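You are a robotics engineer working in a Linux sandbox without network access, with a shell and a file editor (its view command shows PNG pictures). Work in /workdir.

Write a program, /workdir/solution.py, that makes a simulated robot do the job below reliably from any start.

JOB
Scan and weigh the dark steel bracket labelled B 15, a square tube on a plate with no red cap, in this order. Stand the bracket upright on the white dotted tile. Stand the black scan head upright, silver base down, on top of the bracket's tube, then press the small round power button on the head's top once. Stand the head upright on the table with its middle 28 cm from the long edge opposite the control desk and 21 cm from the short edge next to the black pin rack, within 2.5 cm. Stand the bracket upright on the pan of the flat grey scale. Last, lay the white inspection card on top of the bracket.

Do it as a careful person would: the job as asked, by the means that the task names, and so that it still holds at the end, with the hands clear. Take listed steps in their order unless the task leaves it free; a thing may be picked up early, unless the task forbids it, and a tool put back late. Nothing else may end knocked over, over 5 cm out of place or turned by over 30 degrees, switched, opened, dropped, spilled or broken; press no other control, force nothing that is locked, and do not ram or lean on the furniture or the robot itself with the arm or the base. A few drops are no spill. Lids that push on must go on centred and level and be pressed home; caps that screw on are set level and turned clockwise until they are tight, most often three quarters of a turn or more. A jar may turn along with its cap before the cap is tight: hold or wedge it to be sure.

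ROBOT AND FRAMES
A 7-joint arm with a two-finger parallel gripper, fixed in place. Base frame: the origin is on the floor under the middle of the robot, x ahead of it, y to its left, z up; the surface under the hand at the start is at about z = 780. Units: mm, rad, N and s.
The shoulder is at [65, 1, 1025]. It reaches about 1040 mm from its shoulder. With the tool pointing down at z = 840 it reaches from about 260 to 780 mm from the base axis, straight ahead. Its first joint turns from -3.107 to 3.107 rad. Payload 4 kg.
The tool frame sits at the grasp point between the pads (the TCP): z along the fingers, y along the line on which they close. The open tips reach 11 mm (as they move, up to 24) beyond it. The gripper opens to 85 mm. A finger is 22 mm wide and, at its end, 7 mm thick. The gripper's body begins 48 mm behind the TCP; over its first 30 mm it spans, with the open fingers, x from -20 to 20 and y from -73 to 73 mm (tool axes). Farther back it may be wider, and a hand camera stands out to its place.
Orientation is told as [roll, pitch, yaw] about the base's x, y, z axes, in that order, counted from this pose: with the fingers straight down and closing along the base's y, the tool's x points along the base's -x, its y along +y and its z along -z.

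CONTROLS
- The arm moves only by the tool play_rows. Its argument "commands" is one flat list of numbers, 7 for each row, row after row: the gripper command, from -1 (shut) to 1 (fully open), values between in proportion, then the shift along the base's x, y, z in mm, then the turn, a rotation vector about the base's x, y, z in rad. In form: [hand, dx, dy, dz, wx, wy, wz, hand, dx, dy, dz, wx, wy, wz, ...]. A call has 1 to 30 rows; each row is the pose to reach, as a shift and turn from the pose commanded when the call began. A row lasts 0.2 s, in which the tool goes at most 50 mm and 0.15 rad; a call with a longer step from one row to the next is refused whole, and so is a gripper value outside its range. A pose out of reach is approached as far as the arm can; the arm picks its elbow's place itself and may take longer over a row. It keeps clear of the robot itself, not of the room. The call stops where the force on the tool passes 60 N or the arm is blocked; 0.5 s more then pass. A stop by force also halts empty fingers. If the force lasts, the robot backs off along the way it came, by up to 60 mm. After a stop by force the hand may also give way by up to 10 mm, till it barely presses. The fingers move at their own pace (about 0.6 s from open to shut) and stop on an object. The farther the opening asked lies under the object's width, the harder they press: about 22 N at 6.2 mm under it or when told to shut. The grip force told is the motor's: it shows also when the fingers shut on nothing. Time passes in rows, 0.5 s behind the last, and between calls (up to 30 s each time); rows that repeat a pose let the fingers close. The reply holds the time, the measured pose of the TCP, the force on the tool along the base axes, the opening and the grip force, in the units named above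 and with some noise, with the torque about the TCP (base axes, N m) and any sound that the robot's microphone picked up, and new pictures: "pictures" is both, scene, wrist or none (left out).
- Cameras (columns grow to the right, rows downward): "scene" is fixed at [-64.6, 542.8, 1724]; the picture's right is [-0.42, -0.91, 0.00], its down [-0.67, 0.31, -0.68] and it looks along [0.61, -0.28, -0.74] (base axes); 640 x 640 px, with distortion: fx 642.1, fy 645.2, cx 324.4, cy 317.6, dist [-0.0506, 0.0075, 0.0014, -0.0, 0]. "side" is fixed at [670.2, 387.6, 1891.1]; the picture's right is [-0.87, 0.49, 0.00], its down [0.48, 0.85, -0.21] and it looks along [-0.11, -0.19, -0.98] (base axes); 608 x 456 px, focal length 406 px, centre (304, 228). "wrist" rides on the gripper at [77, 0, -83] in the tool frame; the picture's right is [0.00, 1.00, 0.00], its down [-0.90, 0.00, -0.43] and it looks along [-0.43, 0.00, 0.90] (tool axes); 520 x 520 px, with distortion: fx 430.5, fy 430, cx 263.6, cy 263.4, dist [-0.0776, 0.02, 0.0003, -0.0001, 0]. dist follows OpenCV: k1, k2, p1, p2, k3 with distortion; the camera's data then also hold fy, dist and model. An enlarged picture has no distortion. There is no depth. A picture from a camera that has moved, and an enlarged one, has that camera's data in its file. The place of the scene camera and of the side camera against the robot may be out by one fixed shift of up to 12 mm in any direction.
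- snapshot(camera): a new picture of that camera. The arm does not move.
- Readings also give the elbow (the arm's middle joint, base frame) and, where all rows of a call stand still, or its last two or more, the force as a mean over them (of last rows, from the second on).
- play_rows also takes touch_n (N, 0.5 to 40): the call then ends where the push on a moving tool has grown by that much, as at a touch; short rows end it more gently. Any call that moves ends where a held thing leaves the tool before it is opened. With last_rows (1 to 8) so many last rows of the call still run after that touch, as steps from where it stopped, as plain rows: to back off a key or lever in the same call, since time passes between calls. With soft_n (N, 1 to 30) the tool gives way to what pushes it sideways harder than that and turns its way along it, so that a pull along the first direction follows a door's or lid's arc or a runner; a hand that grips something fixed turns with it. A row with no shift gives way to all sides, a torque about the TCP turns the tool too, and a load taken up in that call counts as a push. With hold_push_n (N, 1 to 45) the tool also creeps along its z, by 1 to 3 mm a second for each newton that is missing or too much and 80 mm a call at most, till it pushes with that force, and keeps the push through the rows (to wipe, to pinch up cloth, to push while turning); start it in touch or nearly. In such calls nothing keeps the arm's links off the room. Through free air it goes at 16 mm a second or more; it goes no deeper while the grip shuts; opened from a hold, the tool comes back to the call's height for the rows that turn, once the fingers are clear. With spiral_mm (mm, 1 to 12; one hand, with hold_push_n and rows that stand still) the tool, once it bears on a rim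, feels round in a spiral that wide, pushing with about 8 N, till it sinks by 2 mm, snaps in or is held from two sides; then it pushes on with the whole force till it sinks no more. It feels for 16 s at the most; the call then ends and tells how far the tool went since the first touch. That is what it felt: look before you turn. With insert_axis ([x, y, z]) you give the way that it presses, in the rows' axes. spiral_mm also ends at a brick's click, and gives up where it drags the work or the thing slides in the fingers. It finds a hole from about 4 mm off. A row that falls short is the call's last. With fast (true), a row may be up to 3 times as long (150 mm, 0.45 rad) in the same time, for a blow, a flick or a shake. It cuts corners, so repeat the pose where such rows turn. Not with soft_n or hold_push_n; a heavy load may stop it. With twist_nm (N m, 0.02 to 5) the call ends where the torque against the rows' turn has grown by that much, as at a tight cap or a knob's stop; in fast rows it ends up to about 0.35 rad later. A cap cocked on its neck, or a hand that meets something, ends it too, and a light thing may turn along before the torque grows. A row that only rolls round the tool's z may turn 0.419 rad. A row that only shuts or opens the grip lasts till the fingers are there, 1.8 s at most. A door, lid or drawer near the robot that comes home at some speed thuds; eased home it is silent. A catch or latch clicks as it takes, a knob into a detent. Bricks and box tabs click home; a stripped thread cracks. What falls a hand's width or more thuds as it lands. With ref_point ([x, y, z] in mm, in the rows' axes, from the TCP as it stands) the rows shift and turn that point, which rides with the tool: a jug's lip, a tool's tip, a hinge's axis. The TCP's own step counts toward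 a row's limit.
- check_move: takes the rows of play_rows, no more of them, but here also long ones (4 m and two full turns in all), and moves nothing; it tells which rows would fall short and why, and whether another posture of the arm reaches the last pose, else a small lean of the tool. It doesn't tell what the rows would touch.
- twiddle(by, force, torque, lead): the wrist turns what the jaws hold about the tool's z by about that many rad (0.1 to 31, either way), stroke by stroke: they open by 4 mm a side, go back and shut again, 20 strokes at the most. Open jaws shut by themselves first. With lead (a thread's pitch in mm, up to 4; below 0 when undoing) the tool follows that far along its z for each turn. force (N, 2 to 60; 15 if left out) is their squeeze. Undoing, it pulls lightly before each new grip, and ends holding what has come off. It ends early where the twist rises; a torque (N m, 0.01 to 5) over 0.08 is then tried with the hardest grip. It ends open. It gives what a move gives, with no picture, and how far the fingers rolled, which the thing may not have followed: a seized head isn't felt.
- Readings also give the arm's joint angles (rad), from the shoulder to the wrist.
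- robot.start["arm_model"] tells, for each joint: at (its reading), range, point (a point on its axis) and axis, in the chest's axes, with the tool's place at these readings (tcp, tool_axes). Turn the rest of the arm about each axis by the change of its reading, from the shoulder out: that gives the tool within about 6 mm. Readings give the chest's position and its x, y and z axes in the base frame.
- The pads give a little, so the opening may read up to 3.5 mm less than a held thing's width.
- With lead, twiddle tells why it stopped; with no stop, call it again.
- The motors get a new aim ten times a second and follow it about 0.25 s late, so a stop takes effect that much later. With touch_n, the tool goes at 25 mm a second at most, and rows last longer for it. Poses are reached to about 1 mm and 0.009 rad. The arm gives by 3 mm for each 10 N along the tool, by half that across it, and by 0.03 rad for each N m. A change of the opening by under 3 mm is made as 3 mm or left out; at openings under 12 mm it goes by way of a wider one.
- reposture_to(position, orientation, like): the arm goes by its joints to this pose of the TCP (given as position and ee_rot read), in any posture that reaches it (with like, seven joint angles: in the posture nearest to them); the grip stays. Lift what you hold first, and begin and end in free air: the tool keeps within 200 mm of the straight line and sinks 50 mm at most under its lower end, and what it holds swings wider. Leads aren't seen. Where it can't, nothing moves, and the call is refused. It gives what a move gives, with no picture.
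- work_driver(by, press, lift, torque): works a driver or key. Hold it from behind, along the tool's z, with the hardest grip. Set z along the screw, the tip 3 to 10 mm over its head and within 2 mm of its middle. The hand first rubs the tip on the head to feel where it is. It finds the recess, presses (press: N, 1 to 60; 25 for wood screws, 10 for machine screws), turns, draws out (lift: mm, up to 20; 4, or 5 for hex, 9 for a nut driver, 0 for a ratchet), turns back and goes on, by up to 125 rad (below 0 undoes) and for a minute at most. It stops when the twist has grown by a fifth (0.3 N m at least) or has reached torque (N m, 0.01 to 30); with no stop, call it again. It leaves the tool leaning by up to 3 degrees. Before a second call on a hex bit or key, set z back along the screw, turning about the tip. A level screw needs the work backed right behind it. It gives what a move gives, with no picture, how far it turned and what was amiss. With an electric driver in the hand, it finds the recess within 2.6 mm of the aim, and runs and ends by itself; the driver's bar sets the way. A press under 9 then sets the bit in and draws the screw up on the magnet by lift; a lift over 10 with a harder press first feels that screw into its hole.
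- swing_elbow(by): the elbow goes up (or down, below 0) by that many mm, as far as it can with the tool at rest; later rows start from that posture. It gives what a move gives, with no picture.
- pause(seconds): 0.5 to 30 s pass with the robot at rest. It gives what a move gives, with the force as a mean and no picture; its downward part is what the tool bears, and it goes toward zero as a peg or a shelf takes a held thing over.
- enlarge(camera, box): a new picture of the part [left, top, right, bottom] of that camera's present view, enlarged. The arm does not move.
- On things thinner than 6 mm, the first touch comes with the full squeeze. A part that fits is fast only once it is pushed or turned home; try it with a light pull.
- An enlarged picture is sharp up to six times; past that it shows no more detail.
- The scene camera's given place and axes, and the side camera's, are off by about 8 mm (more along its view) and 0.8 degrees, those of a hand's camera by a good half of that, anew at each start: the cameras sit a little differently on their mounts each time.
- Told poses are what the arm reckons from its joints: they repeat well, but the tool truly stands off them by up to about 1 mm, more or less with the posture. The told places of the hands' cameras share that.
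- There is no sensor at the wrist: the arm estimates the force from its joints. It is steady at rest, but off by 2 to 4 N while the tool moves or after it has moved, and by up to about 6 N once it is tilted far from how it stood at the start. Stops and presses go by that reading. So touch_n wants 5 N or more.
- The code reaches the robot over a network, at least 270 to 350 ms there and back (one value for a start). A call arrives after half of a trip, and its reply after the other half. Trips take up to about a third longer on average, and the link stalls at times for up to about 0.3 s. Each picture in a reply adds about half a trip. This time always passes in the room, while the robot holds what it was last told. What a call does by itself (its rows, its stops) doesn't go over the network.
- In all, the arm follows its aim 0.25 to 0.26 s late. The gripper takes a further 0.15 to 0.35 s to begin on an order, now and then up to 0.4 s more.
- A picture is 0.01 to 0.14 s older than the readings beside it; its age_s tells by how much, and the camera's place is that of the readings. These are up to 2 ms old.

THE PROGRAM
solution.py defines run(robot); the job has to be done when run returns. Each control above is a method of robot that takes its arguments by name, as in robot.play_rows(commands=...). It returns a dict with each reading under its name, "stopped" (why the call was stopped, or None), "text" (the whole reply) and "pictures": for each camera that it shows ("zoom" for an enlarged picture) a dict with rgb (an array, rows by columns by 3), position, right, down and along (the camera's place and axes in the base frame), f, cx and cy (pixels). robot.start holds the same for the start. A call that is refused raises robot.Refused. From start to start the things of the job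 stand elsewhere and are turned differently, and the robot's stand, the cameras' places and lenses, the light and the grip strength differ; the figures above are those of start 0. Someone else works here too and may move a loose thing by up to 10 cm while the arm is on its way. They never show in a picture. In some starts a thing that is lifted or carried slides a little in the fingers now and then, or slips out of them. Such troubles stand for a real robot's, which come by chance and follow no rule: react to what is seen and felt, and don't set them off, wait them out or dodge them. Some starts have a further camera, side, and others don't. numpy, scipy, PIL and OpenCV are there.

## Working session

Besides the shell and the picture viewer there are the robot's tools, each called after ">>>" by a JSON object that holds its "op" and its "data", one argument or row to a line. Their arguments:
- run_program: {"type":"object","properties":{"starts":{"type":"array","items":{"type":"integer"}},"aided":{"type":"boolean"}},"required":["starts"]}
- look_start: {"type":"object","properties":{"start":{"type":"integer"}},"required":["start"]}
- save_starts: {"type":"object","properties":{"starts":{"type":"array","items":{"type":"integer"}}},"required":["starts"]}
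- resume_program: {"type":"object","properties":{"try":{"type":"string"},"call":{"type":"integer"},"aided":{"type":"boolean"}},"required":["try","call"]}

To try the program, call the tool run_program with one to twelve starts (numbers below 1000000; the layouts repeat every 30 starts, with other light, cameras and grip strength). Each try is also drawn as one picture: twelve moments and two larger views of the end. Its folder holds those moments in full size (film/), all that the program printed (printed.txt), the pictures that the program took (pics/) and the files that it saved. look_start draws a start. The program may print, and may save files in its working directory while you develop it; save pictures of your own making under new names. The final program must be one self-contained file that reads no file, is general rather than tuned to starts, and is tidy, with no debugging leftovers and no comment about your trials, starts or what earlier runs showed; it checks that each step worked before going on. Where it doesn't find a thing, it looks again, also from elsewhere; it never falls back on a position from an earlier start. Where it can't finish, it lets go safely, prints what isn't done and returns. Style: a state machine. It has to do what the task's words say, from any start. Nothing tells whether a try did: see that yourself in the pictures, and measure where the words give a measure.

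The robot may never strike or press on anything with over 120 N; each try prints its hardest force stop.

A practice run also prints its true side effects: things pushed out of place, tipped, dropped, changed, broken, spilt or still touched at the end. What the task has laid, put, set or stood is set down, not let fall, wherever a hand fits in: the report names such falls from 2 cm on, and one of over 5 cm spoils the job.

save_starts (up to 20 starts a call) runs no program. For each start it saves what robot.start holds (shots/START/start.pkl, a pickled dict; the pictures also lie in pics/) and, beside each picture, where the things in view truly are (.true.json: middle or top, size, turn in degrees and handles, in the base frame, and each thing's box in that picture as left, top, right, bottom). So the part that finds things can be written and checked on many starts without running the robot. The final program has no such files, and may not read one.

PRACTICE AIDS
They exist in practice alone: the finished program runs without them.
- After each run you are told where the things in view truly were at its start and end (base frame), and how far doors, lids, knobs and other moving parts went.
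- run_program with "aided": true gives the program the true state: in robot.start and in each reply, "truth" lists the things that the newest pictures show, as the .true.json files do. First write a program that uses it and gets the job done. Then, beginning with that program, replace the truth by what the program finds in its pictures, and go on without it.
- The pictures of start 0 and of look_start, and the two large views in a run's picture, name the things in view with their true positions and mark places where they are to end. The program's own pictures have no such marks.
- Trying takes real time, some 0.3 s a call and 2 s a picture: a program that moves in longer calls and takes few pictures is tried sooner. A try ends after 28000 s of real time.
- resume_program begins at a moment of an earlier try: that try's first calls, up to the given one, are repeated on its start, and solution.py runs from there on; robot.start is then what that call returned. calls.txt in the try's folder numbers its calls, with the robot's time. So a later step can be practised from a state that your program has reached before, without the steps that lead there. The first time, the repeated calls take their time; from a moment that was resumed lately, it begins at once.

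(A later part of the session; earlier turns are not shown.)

```bash
cd /workdir; ls; ls src dev; wc -l src/*.py; cat src/50_job.py
```

```text
__pycache__
dev
pics
runs
shots
solution.py
src
start0
v
dev:
build.sh
c1.py
c2.py
c3.py
c4.py
c5.py
c6.py
c7.py
c8.py
cam0.py
data.py
debug.py
droplog.py
drops.py
ev.py
final_v1.py
final_v2.py
final_v3.py
he0.npy
kin0.py
lib0.py
lib1.py
log.py
missed.py
mk.py
mock.py
mont.py
pres.py
press1.py
press2.py
press3.py
resume.py
sheet.py
slips.py
sub.py
t1.py
t10.py
t11.py
t12.py
t13.py
t14.py
t15.py
t16.py
t2.py
t3.py
t4.py
t5.py
t6.py
t7.py
t8.py
t9.py
unused.py
vt.py
x1.py
x2.py
x3.py
x4.py
x5.py

src:
00_head.py
10_vision.py
20_things.py
30_arm.py
40_work.py
50_job.py
   97 src/00_head.py
  237 src/10_vision.py
   72 src/20_things.py
  281 src/30_arm.py
  304 src/40_work.py
  432 src/50_job.py
 1423 total


# --------------------------------------------------------------------------------- the job

TIP = 23.0                              # from the TCP to the fingertips, when nearly shut
SPINS = np.radians(np.arange(-150, 151, 30))
BOWS = (0, -70, 70, -150, 150, -250, 250)
CARD_INSET = 16.0                       # the card's middle stays this far within the table's edge

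# pose: the tool in the thing's frame.  skew: how far off square the fingers come in, for reach.
Grip = collections.namedtuple("Grip", "cost pose width skew")


def skewed(pose, angle):
    return pose @ shift(0, 0, -5) @ turn(X, angle) @ shift(0, 0, 5)


def fingertips(yaw, lean):
    """The tool with the lowest edge of its fingertips at the origin."""
    return pointing(yaw, lean) @ shift(-11 * np.sign(lean), 0, -TIP)


def head_grips(*skews):
    """The head is taken over its middle from the button's end, which keeps clear of its lever."""
    return [Grip((lean - 35) / 20 + abs(skew) / 2, shift(0, 0, 122 + abs(skew) / 3) @ pointing(0, lean * DEG),
                 74.0, skew * DEG) for lean in (35, 45) for skew in skews]


BRACKET_GRIPS = [Grip(abs(lean) / 40, shift(TUBE - 22 * Z) @ pointing(quarter * math.pi / 2, lean * DEG), 57.5, 0.0)
                 for quarter in range(4) for lean in (0, -15, 15, -30, 30, -42, 42)]
HEAD_GRIPS, FAR_HEAD_GRIPS = head_grips(0), head_grips(0, -3, 3, -6, 6, -9, 9, -12, 12, -15, 15)


class State(enum.Enum):
    CALIBRATE = "calibrate the hand's camera"
    MEASURE_TABLE = "measure the table's edges"
    SURVEY = "find the things"
    BRACKET_TO_TILE = "stand the bracket on the tile"
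    HEAD_INTO_REACH = "slide the scan head to where the arm can lift it"
    HEAD_TO_BRACKET = "stand the scan head on the bracket"
    PRESS_BUTTON = "press the power button"
    HEAD_TO_TABLE = "stand the scan head on its spot on the table"
    BRACKET_TO_SCALE = "stand the bracket on the scale"
    CARD_TO_TABLE = "slide the fallen card down onto the table"
    CARD_TO_EDGE = "slide the card over the table's edge"
    CARD_TO_BRACKET = "lay the card on the bracket"
    FINAL_CHECK = "check the result"
    DONE = "done"


class Job:
    """The state machine.  Each state's method does its step, checks it and names the next state."""

    TRIES = 10
    STEPS = (State.BRACKET_TO_TILE, State.HEAD_TO_BRACKET, State.PRESS_BUTTON, State.HEAD_TO_TABLE,
             State.BRACKET_TO_SCALE, State.CARD_TO_BRACKET, State.FINAL_CHECK)
    AFTER_TROUBLE = {State.HEAD_INTO_REACH: State.HEAD_TO_BRACKET, State.CARD_TO_TABLE: State.CARD_TO_EDGE,
                     State.CARD_TO_BRACKET: State.CARD_TO_EDGE}

    def __init__(self, robot):
        self.arm, self.workplace = Arm(robot), Workplace()
        self.pilot = Pilot(self.arm, Kinematics(robot.start))
        self.eyes = Eyes(self.arm, self.pilot, self.workplace)
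        self.where = self.workplace.where
        self.lamps_before, self.clicked, self.press_force = None, False, 9
        self.doubted = np.eye(4)

    def run(self, state=State.CALIBRATE):
        visits = collections.Counter()
        while state is not State.DONE:
            visits[state] += 1
            if visits[state] > self.TRIES:
                ahead = list(State)[list(State).index(state):]
                print(f"Not done: {'; '.join(step.value for step in ahead if step in self.STEPS)}.")
                return
            try:
                state = getattr(self, state.name.lower())()
            except (Trouble, self.arm.robot.Refused) as trouble:
                print(f"Could not {state.value}: {trouble}.")
                self.back_off()
                state = self.AFTER_TROUBLE.get(state, state)
        print("The job is done.")

    # States

    def calibrate(self):
        self.eyes.find(TILE)
        self.eyes.calibrate()
        return State.MEASURE_TABLE

    def measure_table(self):
        self.eyes.measure_table()
        return State.SURVEY

    def survey(self):
        for shape in (HEAD, BRACKET, SCALE, CARD):
            if shape not in self.where:
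                self.eyes.find(shape)
        with contextlib.suppress(OutOfReach):
            self.eyes.look_for_pen()
        return State.BRACKET_TO_TILE

    def bracket_to_tile(self):
        if not self.workplace.stands_on(BRACKET, TILE):
            self.eyes.find(TILE)
        self.stand_on(BRACKET, BRACKET_GRIPS, apply(self.where[TILE], TILE.size[2] * Z), within=10)
        return State.HEAD_TO_BRACKET

    def head_into_reach(self):
        def ways():
            head = self.where[HEAD]
            for nearer, aside, spin in itertools.product(range(50, 211, 40), range(-80, 81, 40), SPINS[4:-4]):
                goal = shift(-nearer, aside, 0) @ head @ turn(Z, spin)
                crowding = self.workplace.crowding(HEAD, curve(head, goal, spin, 0))
                if crowding.max() < max(crowding[0] + 0.05, 0.7):
                    too_far = max(apart(goal, shift(SHOULDER)) - 570, 0)
                    yield too_far / 15 + apart(goal, head) / 100 + abs(spin) + 3 * crowding[-1], goal, spin, 0

        self.transfer(HEAD, FAR_HEAD_GRIPS, ways, slide=True)
        return State.HEAD_TO_BRACKET

    def head_to_bracket(self):
        if not self.workplace.stands_on(HEAD, BRACKET):
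            self.eyes.find(BRACKET)
        if not self.workplace.stands_on(BRACKET, TILE):
            return State.BRACKET_TO_TILE
        try:
            self.stand_on(HEAD, HEAD_GRIPS, apply(self.where[BRACKET], TUBE), within=8, seat=SEAT)
        except OutOfReach:
            return State.HEAD_INTO_REACH
        return State.PRESS_BUTTON

    def press_button(self):
        def path_for(option):
            press = self.where[HEAD] @ shift(BUTTON) @ fingertips(*option)
            return [standoff(press, Eyes.FAR - 40), standoff(press, Eyes.NEAR), raised(press, 35), press]

        options = [(abs(yaw) / 60, (yaw * DEG, 15 * DEG)) for yaw in (0, -25, 25, 50)]
        far, near, ready, press = path_for(self.approach(HEAD, lambda: options, path_for))
        if self.lamps_before is None:
            self.lamps_before = self.eyes.lamps_lit()
        elif self.clicked or self.eyes.lamps_lit() != self.lamps_before:
            return State.HEAD_TO_TABLE
        if not self.workplace.stands_on(HEAD, BRACKET):
            return State.HEAD_TO_BRACKET
        self.arm.set_opening(SHUT)
        self.close_in(HEAD, ready)
        self.arm.move(raised(press, 10), speed=40)
        self.arm.feel(raised(press, -7), self.press_force, speed=4)
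        self.clicked = "click" in self.arm.reply["text"]
        self.press_force = min(self.press_force + 3, 15)
        self.arm.move(ready, near, speed=80)
        self.arm.set_opening(OPEN)
        switched = self.eyes.lamps_lit() != self.lamps_before
        self.arm.move(far)
        if not (switched or self.clicked):
            raise Trouble("the button did not click and the lamps are as before")
        return State.HEAD_TO_TABLE

    def head_to_table(self):
        self.stand_on(HEAD, HEAD_GRIPS, self.head_spot(), within=6)
        return State.FINAL_CHECK if self.workplace.stands_on(CARD, BRACKET) else State.BRACKET_TO_SCALE

    def bracket_to_scale(self):
        if not self.workplace.stands_on(BRACKET, SCALE):
            self.eyes.find(SCALE)
        self.stand_on(BRACKET, BRACKET_GRIPS, apply(self.where[SCALE], PAN), within=10)
        return State.CARD_TO_EDGE

    def card_to_table(self):
        self.slide_card(self.card_way_down())
        return State.CARD_TO_TABLE if self.card_is_propped() else State.CARD_TO_EDGE

    def card_to_edge(self):
        self.eyes.find(CARD)
        if self.workplace.stands_on(CARD, BRACKET):
            return State.FINAL_CHECK
        if self.card_is_propped():
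            return State.CARD_TO_TABLE
        goal = self.card_goal()
        for _ in range(9):
            if (abs(self.card_inset(self.where[CARD]) - CARD_INSET) < 5.5 and apart(self.where[CARD], goal) < 40
                    and abs(wrap(yaw_of(self.where[CARD]) - yaw_of(goal), math.pi)) < 12 * DEG):
                return State.CARD_TO_BRACKET
            self.slide_card(goal)
        raise Trouble("the card does not follow the fingers")

    def card_to_bracket(self):
        def path_for(option):
            return self.card_path(self.where[CARD], *option)

        self.eyes.find(BRACKET)
        if not self.workplace.stands_on(BRACKET, SCALE):
            return State.BRACKET_TO_SCALE
        option = self.approach(CARD, lambda: self.card_options(self.where[CARD]), path_for)
        if self.card_inset(self.where[CARD]) > CARD_INSET + 10:
            raise Trouble("the card does not stand out over the table's edge")
        self.arm.set_opening(30)
        _, _, ready, pinch, *route, lay, clear, away = path_for(option)
        self.arm.move(ready, speed=80)
        if self.arm.feel(pinch, 8, speed=20):
            raise Trouble("the fingers met something")
        with self.holding(CARD, 2.5, 1.5, pinch, route):
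            self.arm.move(route[0], speed=50)
            self.arm.move(*route[1:], speed=110)
            self.arm.move(lay, speed=30)
        self.arm.set_opening(36)
        self.arm.move(clear, speed=50)
        self.arm.move(away)
        self.arm.set_opening(OPEN)
        return State.FINAL_CHECK

    def final_check(self):
        self.eyes.find(CARD)
        if not self.workplace.stands_on(CARD, BRACKET):
            return State.CARD_TO_EDGE
        self.eyes.find(HEAD)
        if np.linalg.norm(place_of(self.where[HEAD]) - self.head_spot()) > 10:
            return State.HEAD_TO_TABLE
        return State.DONE

    # Moves that several states share

    def head_spot(self):
        return apply(self.workplace.table, [*HEAD_SPOT, 0])

    def back_off(self):
        with contextlib.suppress(Trouble, self.arm.robot.Refused):
            self.arm.set_opening(min(self.arm.opening + 22, OPEN))
            clear = backed(self.arm.pose, 60)
            self.arm.move(clear, standoff(raised(clear, 120), 0), speed=80)
            self.arm.set_opening(OPEN)

    def approach(self, shape, options, path_for, load=0.0):
        """Goes to the second pose of the best option's path, looking at the thing on the way."""
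        for _ in range(4):
            expected = self.where[shape]
            option = self.pilot.begin(options(), path_for, self.workplace.obstacles(),
                                      self.workplace.obstacles(shape), load)
            if not self.eyes.sight(shape):
                self.eyes.find(shape)
            elif not differs(expected, self.where[shape]):
                far, near = path_for(option)[:2]
                self.arm.move(near)
                if self.eyes.sight(shape) and not differs(expected, self.where[shape]):
                    return option
                self.arm.move(far)
        raise Trouble(f"the {shape.name} is not where it was seen")

    def close_in(self, shape, ready):
        """Moves close to a thing for a last look.  The same pose of it is not doubted twice."""
        self.arm.move(ready, speed=100)
        if not self.eyes.confirm(shape) and differs(self.doubted, self.where[shape]):
            self.doubted = self.where[shape]
            raise Trouble(f"the {shape.name} is not where it was seen")

    def stand_on(self, shape, grips, spot, within, seat=np.zeros(3)):
        """Stands a thing with its `seat` on the spot, and checks that it is within that distance."""
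        def ways():
            return [(abs(spin) / 3 + abs(bow) / 200, stand(*spot, yaw_of(self.where[shape]) + spin) @ shift(-seat),
                     spin, bow) for spin in SPINS for bow in BOWS]

        self.transfer(shape, grips, ways)
        if np.linalg.norm(apply(self.where[shape], seat) - spot) > within:
            raise Trouble(f"the {shape.name} stands off its place")

    def transfer(self, shape, grips, ways, slide=False):
        """Carries or slides a thing by one of the (cost, goal, spin, bow) ways, and looks at it."""
        def route_for(*way):
            if slide:
                return raised(curve(self.where[shape], *way), 5)
            return self.workplace.carry_route(shape, self.where[shape], *way)

        def options():
            rated = [(cost + route_for(*way)[:, 2, 3].mean() / 15, way) for cost, *way in ways()]
            return [(grip.cost + cost, (grip, *way)) for grip in grips for cost, way in rated]

        def path_for(option):
            grip, goal, spin, bow = option
            take, put = skewed(self.where[shape] @ grip.pose, grip.skew), goal @ grip.pose
            route = [skewed(pose @ grip.pose, grip.skew * max(1 - index / 18, 0))
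                     for index, pose in enumerate(route_for(goal, spin, bow))]
            return [standoff(take, Eyes.FAR), standoff(take, Eyes.NEAR), standoff(take, 50, 722), take,
                    *route, put, backed(put, 55), standoff(put, Eyes.FAR - 40)]

        option = self.approach(shape, options, path_for, 0.0 if slide else WEIGHTS[shape])
        grip = option[0]
        _, _, ready, take, *route, put, clear, away = path_for(option)
        self.close_in(shape, ready)
        if self.arm.feel(take, 10, speed=20):
            raise Trouble("the fingers met something")
        with self.holding(shape, grip.width, 4.5 + 35 * abs(grip.skew), take, route):
            self.arm.move(route[0], speed=40)
            self.arm.move(*route[1:], speed=40 if slide else 110)
            if not self.arm.feel(raised(put, -12), 8):
                raise Trouble("there is nothing to set it on")
        self.arm.set_opening(OPEN)
        self.arm.move(clear, speed=60)
        self.arm.move(away)
        self.eyes.locate(shape)

    @contextlib.contextmanager
    def holding(self, shape, width, within, take, route):
        """Grips a thing and keeps track of it.  In case of trouble it is put back where it was."""
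        def held():
            return abs(self.arm.opening - width) < within

        self.arm.set_opening(SHUT)
        if not held():
            raise Trouble(f"the {shape.name} is not between the fingers")
        in_hand = np.linalg.inv(take) @ self.where[shape]
        try:
            yield
        except (Trouble, self.arm.robot.Refused):
            self.arm.set_opening(SHUT)
            if held():
                reached = int(np.argmin([apart(pose, self.arm.pose) for pose in route]))
                self.arm.glide(*route[reached::-1], speed=80)
                self.arm.feel(raised(take, -8), 8)
            raise
        finally:
            pose = self.arm.pose @ in_hand
            self.where[shape] = upright(pose, max(self.workplace.ground(shape, place_of(pose)), self.workplace.level))
            self.workplace.handled.add(shape)

    # The card

    def card_inset(self, card):
        return apply(np.linalg.inv(self.workplace.table), place_of(card))[0]

    def card_is_propped(self):
        return self.where[CARD][2, 3] > self.workplace.level + 3

    def card_way_down(self):
        """The nearest open place on the table for a card that has fallen on the tile or the scale."""
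        card, workplace = self.where[CARD], self.workplace
        if card[2, 0] > 0:
            card = card @ turn(Z, math.pi)      # its x then runs downhill
        tare = Box(self.where[SCALE], TARE - 12, TARE + 12)
        loose = [workplace.box(shape) for shape in (BRACKET, HEAD, PEN) if shape in self.where]
        for distance, heading in itertools.product(range(40, 190, 20), range(0, 360, 15)):
            way = turn(Z, heading * DEG)[:3, 0]
            poses = curve(card, shift(distance * way) @ card, 0, 0)
            to_tare, *to_loose = [workplace.gaps(CARD, poses, box) for box in [tare, *loose]]
            # A leaning card stays over the button, not on it, as long as it goes downhill.
            spares_tare = to_tare.min() > 0 or way @ card[:3, 2] > 0.08 and np.diff(to_tare).min() >= 0
            if (spares_tare and all(gap[3:].min() > min(gap[0], 5) for gap in to_loose)
                    and workplace.crowding(CARD, poses)[-1] < 0.4 and self.card_inset(poses[-1]) > CARD_INSET):
                return poses[-1]
        raise Trouble("the card can't be slid from there without pressing or pushing something")

    def card_path(self, card, heading, side, spin, bow):
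        """Pinches the card's overhang from `heading`, and lays it on the tube turned by `spin`."""
        start = stand(*place_of(card), yaw_of(self.workplace.table) + heading)
        tips = np.clip((self.card_inset(card) + 5 + 11 * abs(math.sin(heading))) / math.cos(heading), 44, 55)
        grip = shift(-tips - TIP, 0, 2) @ turn(Y, math.pi / 2) @ turn(Z, side * math.pi / 2)
        goal = shift(apply(self.where[BRACKET], TUBE))
        route = self.workplace.carry_route(CARD, start @ shift(44, 0, 0), goal, spin, bow)
        route[:, 2, 3] = np.maximum(route[:, 2, 3], self.workplace.level + 105)
        dip = turn(Y, 5 * DEG)
        lay = stand(*place_of(goal) + 3 * Z, yaw_of(route[-1])) @ dip @ grip
        return [start @ turn(Y, 55 * DEG) @ backed(grip, 200), start @ turn(Y, 35 * DEG) @ backed(grip, 90),
                start @ backed(grip, 45), start @ grip, *route @ dip @ grip, lay,
                shift(-60 * route[-1][:3, 0]) @ lay, shift(-60 * route[-1][:3, 0] + 180 * Z) @ lay]

    def card_options(self, card, headings=range(-45, 46, 15), spins=SPINS[2:-2], bows=BOWS[:5]):
        axis = wrap(yaw_of(card) - yaw_of(self.workplace.table), math.pi)
        return [(abs(heading * DEG - axis) + abs(spin) / 4 + abs(bow) / 200, (heading * DEG, side, spin, bow))
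                for heading in headings if abs(heading * DEG - axis) < 33 * DEG
                for side in (-1, 1) for spin in spins for bow in bows]

    def slide_routes(self, goal):
        """(cost, bow, poses) for sliding the card to the goal, with its inner end toward +x."""
        spin = wrap(yaw_of(goal) - yaw_of(self.where[CARD]), math.pi)
        start = stand(*place_of(self.where[CARD]), yaw_of(goal) - spin)
        routes = []
        for bow in BOWS[:5] if apart(start, goal) > 100 and not self.card_is_propped() else [0]:
            poses = curve(start, goal, spin, bow)
            crowding = np.sum(self.workplace.crowding(CARD, poses) ** 2)
            routes.append((abs(bow) / 150 + abs(spin) / 3 + crowding, bow, poses))
        return sorted(routes, key=lambda route: route[0])

    def card_goal(self):
        """A pose at the table's edge that the card can be slid to, and taken from."""
        table = self.workplace.table
        along = apply(np.linalg.inv(table), place_of(self.where[CARD]))[1]
        options = []
        for aside, heading in itertools.product(range(-160, 401, 80), (-45, -15, 15, 30, 45)):
            goal = table @ stand(CARD_INSET, along + aside, 0, 0.55 * heading * DEG)
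            cost = abs(aside) / 200 + self.slide_routes(goal)[0][0]
            options += [(cost + more, (goal, *option))
                        for more, option in self.card_options(goal, [heading], SPINS[3:-3:2], [0])]
        room = self.workplace.obstacles(CARD)
        plans = self.pilot.rank(options, lambda option: self.card_path(*option), room, room)
        if not plans:
            raise OutOfReach("the arm can't take the card anywhere along the edge")
        return plans[0].option[0]

    def slide_card(self, goal):
        """One stroke of the fingertips, which slides the card toward the goal."""
        # A leaning card follows best when it is pressed just below the edge that props it up.
        height = self.where[CARD][2, 3] - self.workplace.level
        touch = shift(np.clip(4 * (height - 12), -10, 24) if self.card_is_propped() else 24, 0, CARD.size[2])

        def path_for(option):
            poses = self.slide_routes(goal)[0][2]
            length = np.linalg.norm(np.diff(place_of(poses), axis=0), axis=1).sum()
            poses = poses[np.linspace(0, 21 if length < 190 else 21 * 140 / length, 8).astype(int)]
            stroke = poses @ touch @ fingertips(*option)
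            return [standoff(stroke[0], Eyes.FAR - 40), standoff(stroke[0], Eyes.NEAR), raised(stroke[0], 25),
                    *stroke, raised(stroke[-1], 20), standoff(stroke[-1], Eyes.FAR - 40)]

        options = [(abs(lean) / 15, (yaw * DEG, lean * DEG)) for yaw in range(0, 360, 30)
                   for lean in (0, -10, 10, -20, 20, -30, 30, -40, 40, -50)]
        option = self.approach(CARD, lambda: options, path_for)
        self.arm.set_opening(34)
        _, _, ready, *stroke, _, away = path_for(option)
        self.close_in(CARD, ready)
        if not self.arm.feel(raised(stroke[0], -height - 14), 6):
            raise Trouble("the fingers did not reach the card")
        self.arm.play([self.arm.pose] * 3, hold_push_n=12)
        sunk = self.arm.pose[2, 3] - stroke[0][2, 3]
        self.arm.glide(*[raised(pose, sunk) for pose in stroke[1:]], speed=45, hold_push_n=12)
        self.where[CARD] = stroke[-1] @ np.linalg.inv(touch @ fingertips(*option))
        self.arm.glide(raised(self.arm.pose, 20), speed=50)
        self.arm.set_opening(OPEN)
        self.arm.move(away)
        self.eyes.locate(CARD)


def run(robot):
    Job(robot).run()
```

```bash
cd /workdir; cat src/00_head.py src/30_arm.py
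```

```text
"""Scan and weigh bracket B 15.

The job runs as a state machine (class Job).  Things are found by matching edge models of
their shapes to the camera pictures; moves are chosen among many candidates by simulating the
arm.  Units are mm, rad and N in the robot's base frame.  Poses are 4 x 4 matrices.
"""
import collections
import contextlib
import enum
import itertools
import math

import cv2
import numpy as np
from scipy.optimize import least_squares
from scipy.spatial.transform import Rotation

X, Y, Z = np.eye(3)
DEG = math.pi / 180


class Trouble(Exception):
    """A step did not work as planned; the state machine decides what comes next."""


class OutOfReach(Trouble):
    """No way of doing a step is within the arm's reach."""


# ------------------------------------------------------------------------------ geometry

def shift(*xyz):
    pose = np.eye(4)
    pose[:3, 3] = np.hstack(xyz)
    return pose


def turn(axis, angle=1.0):
    pose = np.eye(4)
    pose[:3, :3] = cv2.Rodrigues(np.asarray(axis, float) * angle)[0]
    return pose


def stand(x, y, z, yaw):
    """The pose of an upright thing with the middle of its foot at x, y, z."""
    return shift(x, y, z) @ turn(Z, yaw)


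def place_of(pose):
    return pose[..., :3, 3]


def yaw_of(pose):
    return math.atan2(pose[1, 0], pose[0, 0])


def upright(pose, level):
    return stand(*place_of(pose)[:2], level, yaw_of(pose))


def wrap(angle, period=2 * math.pi):
    return (angle + period / 2) % period - period / 2


def apply(pose, points):
    return np.asarray(points, float) @ pose[:3, :3].T + pose[:3, 3]


def apart(a, b):
    """The level distance between the places of two poses."""
    return math.hypot(a[0, 3] - b[0, 3], a[1, 3] - b[1, 3])


def differs(a, b):
    return apart(a, b) > 10 or abs(wrap(yaw_of(a) - yaw_of(b))) > 6 * DEG


def raised(pose, height):
    return shift(0, 0, height) @ pose


def unit(v):
    return v / (np.linalg.norm(v, axis=-1, keepdims=True) + 1e-12)


def turn_between(a, b):
    """The rotation vector, in base axes, that turns pose a into pose b."""
    return Rotation.from_matrix(b[:3, :3] @ a[:3, :3].T).as_rotvec()


def blend(a, b, parts):
    """Poses on the straight way from a to b, at the given parts of the way."""
    parts = np.asarray(parts, float)[:, None]
    poses = np.tile(np.eye(4), (len(parts), 1, 1))
    poses[:, :3, :3] = Rotation.from_rotvec(parts * turn_between(a, b)).as_matrix() @ a[:3, :3]
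    poses[:, :3, 3] = place_of(a) + parts * (place_of(b) - place_of(a))
    return poses


# --------------------------------------------------------------------------------- the arm

SHOULDER = np.array([60.0, 0, 1025])
UPPER_ARM, FOREARM, HAND = 420.8, 314.3, 309.5
DOWN = np.diag([-1.0, 1, -1, 1])        # the tool at zero roll, pitch and yaw
OPEN, SHUT = 85.0, 0.0
ARM_WEIGHTS = np.array([19.4, 18.9, 10.5])      # the arm's own, as if at the elbow, wrist and TCP
SHOULDER_STRENGTH = 35.0                        # N m; under more than this the arm sags

# Balls (x, y, z, radius) in the tool's frame that enclose the hand behind its fingertips.
HAND_BALLS = np.array([[0, 48, -65, 24], [0, -48, -65, 24], [0, 0, -70, 25], [0, 0, -120, 44],
                       [85, 0, -95, 32], [-50, 0, -95, 26], [55, 20, -190, 30], [55, -20, -190, 30],
                       [0, 0, -180, 48], [0, 0, -245, 48], [0, 0, -HAND, 55]], float)


def wrist_of(poses):
    return place_of(poses) - HAND * poses[..., :3, 2]


def backed(pose, distance):
    return pose @ shift(0, 0, -distance)


def standoff(pose, distance, most=690):
    """The pose backed off along the fingers, and swung round its old TCP into easy reach."""
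    to_shoulder, back = SHOULDER - place_of(pose), -pose[:3, 2]
    span, length = np.linalg.norm(to_shoulder), HAND + distance
    angle = math.acos(unit(to_shoulder) @ back)
    reach = np.clip(np.linalg.norm(length * back - to_shoulder), 320, most)
    easy = math.acos(np.clip((span ** 2 + length ** 2 - reach ** 2) / (2 * span * length), -1, 1))
    swing = turn(unit(np.cross(to_shoulder, back)), easy - angle)
    return shift(place_of(pose)) @ swing @ shift(-place_of(pose)) @ backed(pose, distance)


class Kinematics:
    """The arm's joints and links, for many postures at once."""

    def __init__(self, start):
        model = start["arm_model"]
        chest = shift(start["chest position"])
        chest[:3, :3] = np.transpose(start["chest axes"])
        self.at = np.array(model["at"])
        self.low, self.high = np.transpose(model["range"])
        self.points = apply(chest, model["point"])
        self.axes = unit(np.array(model["axis"]) @ chest[:3, :3].T)
        self.tool = chest @ shift(model["tcp"])
        self.tool[:3, :3] = Rotation.from_matrix(chest[:3, :3] @ np.transpose(model["tool_axes"])).as_matrix()
        self.twists = np.zeros((7, 4, 4))
        self.twists[:, :3, :3] = np.cross(np.eye(3), self.axes[:, None])
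        self.twists[:, :3, 3] = np.cross(self.points, self.axes)

    def forward(self, joints):
        """The tool's pose, and a point on and the direction of each joint's axis."""
        frame, points, axes = np.eye(4), [], []
        for index, twist in enumerate(self.twists):
            angle = (joints[..., index] - self.at[index])[..., None, None]
            frame = frame @ (np.eye(4) + np.sin(angle) * twist + (1 - np.cos(angle)) * (twist @ twist))
            points.append(frame[..., :3, :3] @ self.points[index] + place_of(frame))
            axes.append(frame[..., :3, :3] @ self.axes[index])
        return frame @ self.tool, np.stack(points, -2), np.stack(axes, -2)

    def track(self, joints, paths):
        """The postures in which the arm would follow these paths, one from each posture."""
        postures = []
        for goals in np.moveaxis(paths, 1, 0):
            for _ in range(8):
                poses, points, axes = self.forward(joints)
                error = np.c_[(place_of(goals) - place_of(poses)) / 300,
                              np.cross(poses[:, :3, :3], goals[:, :3, :3], axis=1).sum(2) / 2]
                rates = np.concatenate([np.cross(axes, place_of(poses)[:, None] - points) / 300, axes], 2)
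                square = rates.transpose(0, 2, 1) @ rates + 1e-3 * np.eye(6)
                step = (rates @ np.linalg.solve(square, error[..., None]))[..., 0]
                joints = joints + step / np.maximum(np.abs(step).max(1, keepdims=True) / 0.4, 1)
                if np.abs(step).max() < 0.03:
                    break
            postures.append(joints)
        return np.stack(postures, 1)

    @staticmethod
    def posture(pose, swivel, flip, mirror):
        """Joint angles for a pose: the elbow swivelled from the top, one of two wrists and shoulders."""
        wrist = wrist_of(pose) - SHOULDER
        span = np.linalg.norm(wrist)
        along = (span ** 2 + UPPER_ARM ** 2 - FOREARM ** 2) / (2 * span)
        up = apply(turn(unit(wrist), swivel), unit(Z - wrist[2] * wrist / span ** 2))
        elbow = along * unit(wrist) + math.sqrt(max(UPPER_ARM ** 2 - along ** 2, 0)) * up
        ahead = math.atan2(wrist[1], wrist[0])
        q1 = ahead + wrap(math.atan2(elbow[1], elbow[0]) - ahead, math.pi) + mirror * math.pi
        q2 = math.atan2(elbow[0] * math.cos(q1) + elbow[1] * math.sin(q1), elbow[2])
        frame = turn(Z, q1) @ turn(Y, q2)
        forearm = unit(wrist - elbow) @ frame[:3, :3]
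        q3, q4 = math.atan2(forearm[1], forearm[0]), math.acos(forearm[2])
        frame = frame @ turn(Z, q3) @ turn(Y, q4)
        rest = frame.T[:3, :3] @ pose[:3, :3]
        q5, q6 = math.atan2(rest[1, 2], rest[0, 2]), math.acos(np.clip(rest[2, 2], -1, 1))
        q7 = math.atan2(-rest[2, 1], rest[2, 0])
        if flip:
            q5, q6, q7 = q5 + math.pi, -q6, q7 + math.pi
        return wrap(np.array([q1, q2, -q3, q4, -q5, q6, -q7]))

    @staticmethod
    def balls(poses, elbows):
        """The middles and radii of balls that enclose the arm and the hand."""
        elbows, wrists = elbows[..., None, :], wrist_of(poses)[..., None, :]
        hand = place_of(poses)[..., None, :] + HAND_BALLS[:, :3] @ np.swapaxes(poses[..., :3, :3], -1, -2)
        upper = elbows + np.linspace(0, 0.66, 5)[:, None] * (SHOULDER - elbows)
        lower = elbows + np.linspace(0.25, 0.75, 3)[:, None] * (wrists - elbows)
        return np.concatenate([hand, upper, lower], -2), np.r_[HAND_BALLS[:, 3], np.full(8, 50.0)]


class Arm:
    """Moves the robot and keeps its latest readings."""

    def __init__(self, robot):
        self.robot, self.asked_opening = robot, OPEN
        self.read(robot.start)

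    def read(self, reply):
        self.reply, self.opening, self.joints = reply, reply["opening"], np.array(reply["joint angles"])
        self.pose = shift(reply["position"])
        self.pose[:3, :3] = Rotation.from_euler("xyz", reply["ee_rot"]).as_matrix() @ DOWN[:3, :3]

    def play(self, poses, **options):
        """Plays one row for each pose.  Returns why it was stopped, or None."""
        begin = self.pose
        for first in range(0, len(poses), 26):
            rows = [np.r_[2 * self.asked_opening / OPEN - 1, place_of(pose) - place_of(begin),
                          turn_between(begin, pose)] for pose in poses[first:first + 26]]
            self.read(self.robot.play_rows(commands=np.ravel(rows).tolist(), **options))
            begin = poses[first:first + 26][-1]
            if self.reply["stopped"]:
                return self.reply["stopped"]
            if np.linalg.norm(place_of(self.pose) - place_of(begin)) > 15:
                return "the arm fell short of its pose"
        return None

    def glide(self, *poses, speed=160, **options):
        """Goes smoothly through the poses, at about `speed` mm/s.  Returns why it stopped, or None."""
        poses = [self.pose, *poses]
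        rows = [max(np.linalg.norm(place_of(b) - place_of(a)) / (0.2 * speed),
                    np.linalg.norm(turn_between(a, b)) / min(0.1, speed / 1000), 1e-6)
                for a, b in zip(poses, poses[1:])]
        marks = np.r_[0, np.cumsum(rows)]
        count = math.ceil(marks[-1]) + 3
        pace = np.minimum(np.minimum(np.arange(1, count + 1), np.arange(count, 0, -1)) / 3, 1)
        legs = np.interp(np.cumsum(pace) / pace.sum() * marks[-1], marks, np.arange(len(poses)))
        starts = np.minimum(legs.astype(int), len(rows) - 1)
        steps = [blend(poses[i], poses[i + 1], [leg - i])[0] for i, leg in zip(starts, legs)]
        return self.play(steps + [poses[-1]], **options)

    def move(self, *poses, **options):
        stopped = self.glide(*poses, **options)
        if stopped:
            raise Trouble(f"a move was cut short ({stopped})")

    def feel(self, goal, force, speed=10):
        """Creeps toward the goal and tells whether it touched something on the way."""
        way, before = place_of(goal) - place_of(self.pose), np.array(self.reply["wrist_force"])
        count = math.ceil(np.linalg.norm(way) / (0.2 * speed))
        stopped = self.play(blend(self.pose, goal, np.arange(1, count + 1) / count), touch_n=force)
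        return stopped is not None or (before - self.reply["wrist_force"]) @ unit(way) > force

    def set_opening(self, opening):
        self.asked_opening = opening
        self.play([self.pose] * 4)

    def reposture(self, pose, like):
        angles = Rotation.from_matrix(pose[:3, :3] @ DOWN[:3, :3]).as_euler("xyz")
        self.read(self.robot.reposture_to(position=place_of(pose).tolist(), orientation=angles.tolist(),
                                          like=like.tolist()))
        if self.reply["stopped"]:
            raise Trouble(f"a move was cut short ({self.reply['stopped']})")


# -------------------------------------------------------------------------------- planning

class Box:
    """An upright obstacle."""

    def __init__(self, pose, low, high):
        self.inverse, self.top = np.linalg.inv(pose), pose[2, 3] + high[2]
        self.corners = apply(pose, list(itertools.product(*zip(low, high))))
        self.middle, self.half = (np.array(high) + low) / 2, (np.array(high) - low) / 2

    def gap(self, points, axes=3):
        beyond = np.abs(apply(self.inverse, points) - self.middle) - self.half
        return np.linalg.norm(np.maximum(beyond[..., :axes], 0), axis=-1)


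ROBOT_STAND = [Box(np.eye(4), (-90, -130, 0), (160, 210, 740)),
               Box(np.eye(4), (20, -40, 740), (100, 40, 980)),
               Box(np.eye(4), (-80, 150, 740), (-40, 190, 2000))]

Plan = collections.namedtuple("Plan", "cost option posture")


class Pilot:
    """Picks, among ways to do a step, one that the arm can follow with room to spare."""

    # What it costs to begin in the present posture (None) or in a new one (swivel, flip, mirror).
    BEGINNINGS = [(0.0, None)] + [(1.0 + abs(swivel) + flip / 2 + mirror, (swivel, flip, mirror))
                                  for swivel in (0, -0.4, 0.4, -0.8, 0.8) for flip in (0, 1) for mirror in (0, 1)]

    def __init__(self, arm, kinematics):
        self.arm, self.kinematics = arm, kinematics

    def strain(self, joints, paths, room, load=0.0):
        """The cost of following each path in these postures; infinite where it can't be done."""
        poses, points, axes = self.kinematics.forward(joints)
        middles, radii = self.kinematics.balls(poses, points[:, :, 3])
        gap = np.min([(box.gap(middles) - radii).min((1, 2)) for box in ROBOT_STAND + room], 0)
        margins = np.minimum(joints - self.kinematics.low, self.kinematics.high - joints).min(1)
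        missed = np.linalg.norm(wrist_of(poses) - wrist_of(paths), axis=2).max(1)
        levers = np.stack([points[:, :, 3], wrist_of(poses), place_of(poses)], 2) - SHOULDER
        torque = np.sum(np.cross((ARM_WEIGHTS + [0, 0, load]) @ levers, Z) * axes[:, :, 1], 2) / 1000
        spare = SHOULDER_STRENGTH - np.abs(torque).max(1)
        straight_wrist = np.abs(joints[..., 5]).min(1)
        mirrored = np.cos(joints[:, -1, 0] - np.arctan2(levers[:, -1, 1, 1], levers[:, -1, 1, 0])) < -0.3
        cost = (3 * np.maximum(1 - gap / 40, 0) ** 2 + 3 * np.sum(np.maximum(1 - margins / 0.35, 0) ** 2, 1)
                + np.maximum(2 - spare, 0) + np.maximum(1 - straight_wrist / 0.3, 0) + mirrored)
        return np.where((gap > 0) & (margins.min(1) > 0.02) & (missed < 5) & (spare > 0), cost, np.inf)

    def way_there(self, goals, beginnings, room):
        """The postures in which the arm would get to the goals, and what that costs."""
        parts = np.linspace(0.1, 1, 10)
        straight = np.array([blend(self.arm.pose, goal, parts) for goal in goals])
        joints = np.tile(self.arm.joints, (len(goals), len(parts), 1))
        anew = np.array([beginning is not None for beginning in beginnings])
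        if not anew.all():
            joints[~anew] = self.kinematics.track(joints[~anew, 0], straight[~anew])
        if anew.any():
            ends = np.array([self.kinematics.posture(goal, *beginning)
                             for goal, beginning in zip(goals, beginnings) if beginning])
            ends = self.kinematics.track(ends, goals[anew, None])
            joints[anew] += parts[:, None] * (ends - self.arm.joints)
        curved = self.kinematics.forward(joints)[0]
        stray = np.linalg.norm(place_of(curved) - place_of(straight), axis=2).max(1)
        curved[:, -1] = goals
        cost = self.strain(joints, np.where(anew[:, None, None, None], curved, straight), room)
        return joints[:, -1], cost + np.maximum(stray - 150, 0) / 50

    def rank(self, options, path_for, room, room_at_work, load=0.0):
        """Plans for the (cost, option) pairs that can be carried out, the cheapest first."""
        entries = sorted(((cost + extra, index, beginning) for index, (cost, _) in enumerate(options)
                          for extra, beginning in self.BEGINNINGS), key=lambda entry: entry[0])
        paths, plans = {}, []
        while entries and (len(plans) < 4 or entries[0][0] < plans[0].cost):
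            batch = []
            while entries and len(batch) < 150:
                cost, index, beginning = entries.pop(0)
                if index not in paths:
                    path = np.array(path_for(options[index][1]))
                    reach = np.linalg.norm(wrist_of(path) - SHOULDER, axis=1)
                    paths[index] = path if 250 < reach.min() and reach.max() < 727 else None
                if paths[index] is not None:
                    batch.append((cost, options[index][1], beginning, paths[index]))
            if batch:
                costs, chosen, beginnings, ways = zip(*batch)
                ways = np.array(ways)
                postures, travel = self.way_there(ways[:, 0], beginnings, room)
                work = self.strain(self.kinematics.track(postures, ways), ways, room_at_work, load)
                totals = costs + travel + work
                plans += [Plan(total, option, posture if beginning else None)
                          for total, option, posture, beginning in zip(totals, chosen, postures, beginnings)
                          if np.isfinite(total)]
                plans.sort(key=lambda plan: plan.cost)
        return plans

    def begin(self, options, path_for, room, room_at_work, load=0.0):
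        """Moves to the beginning of the best option's path and returns that option."""
        for plan in self.rank(options, path_for, room, room_at_work, load)[:12]:
            goal = path_for(plan.option)[0]
            if plan.posture is None:
                self.arm.move(goal)
                return plan.option
            with contextlib.suppress(self.arm.robot.Refused):
                self.arm.reposture(goal, plan.posture)
                return plan.option
        raise OutOfReach("the arm has no way to get there")
```

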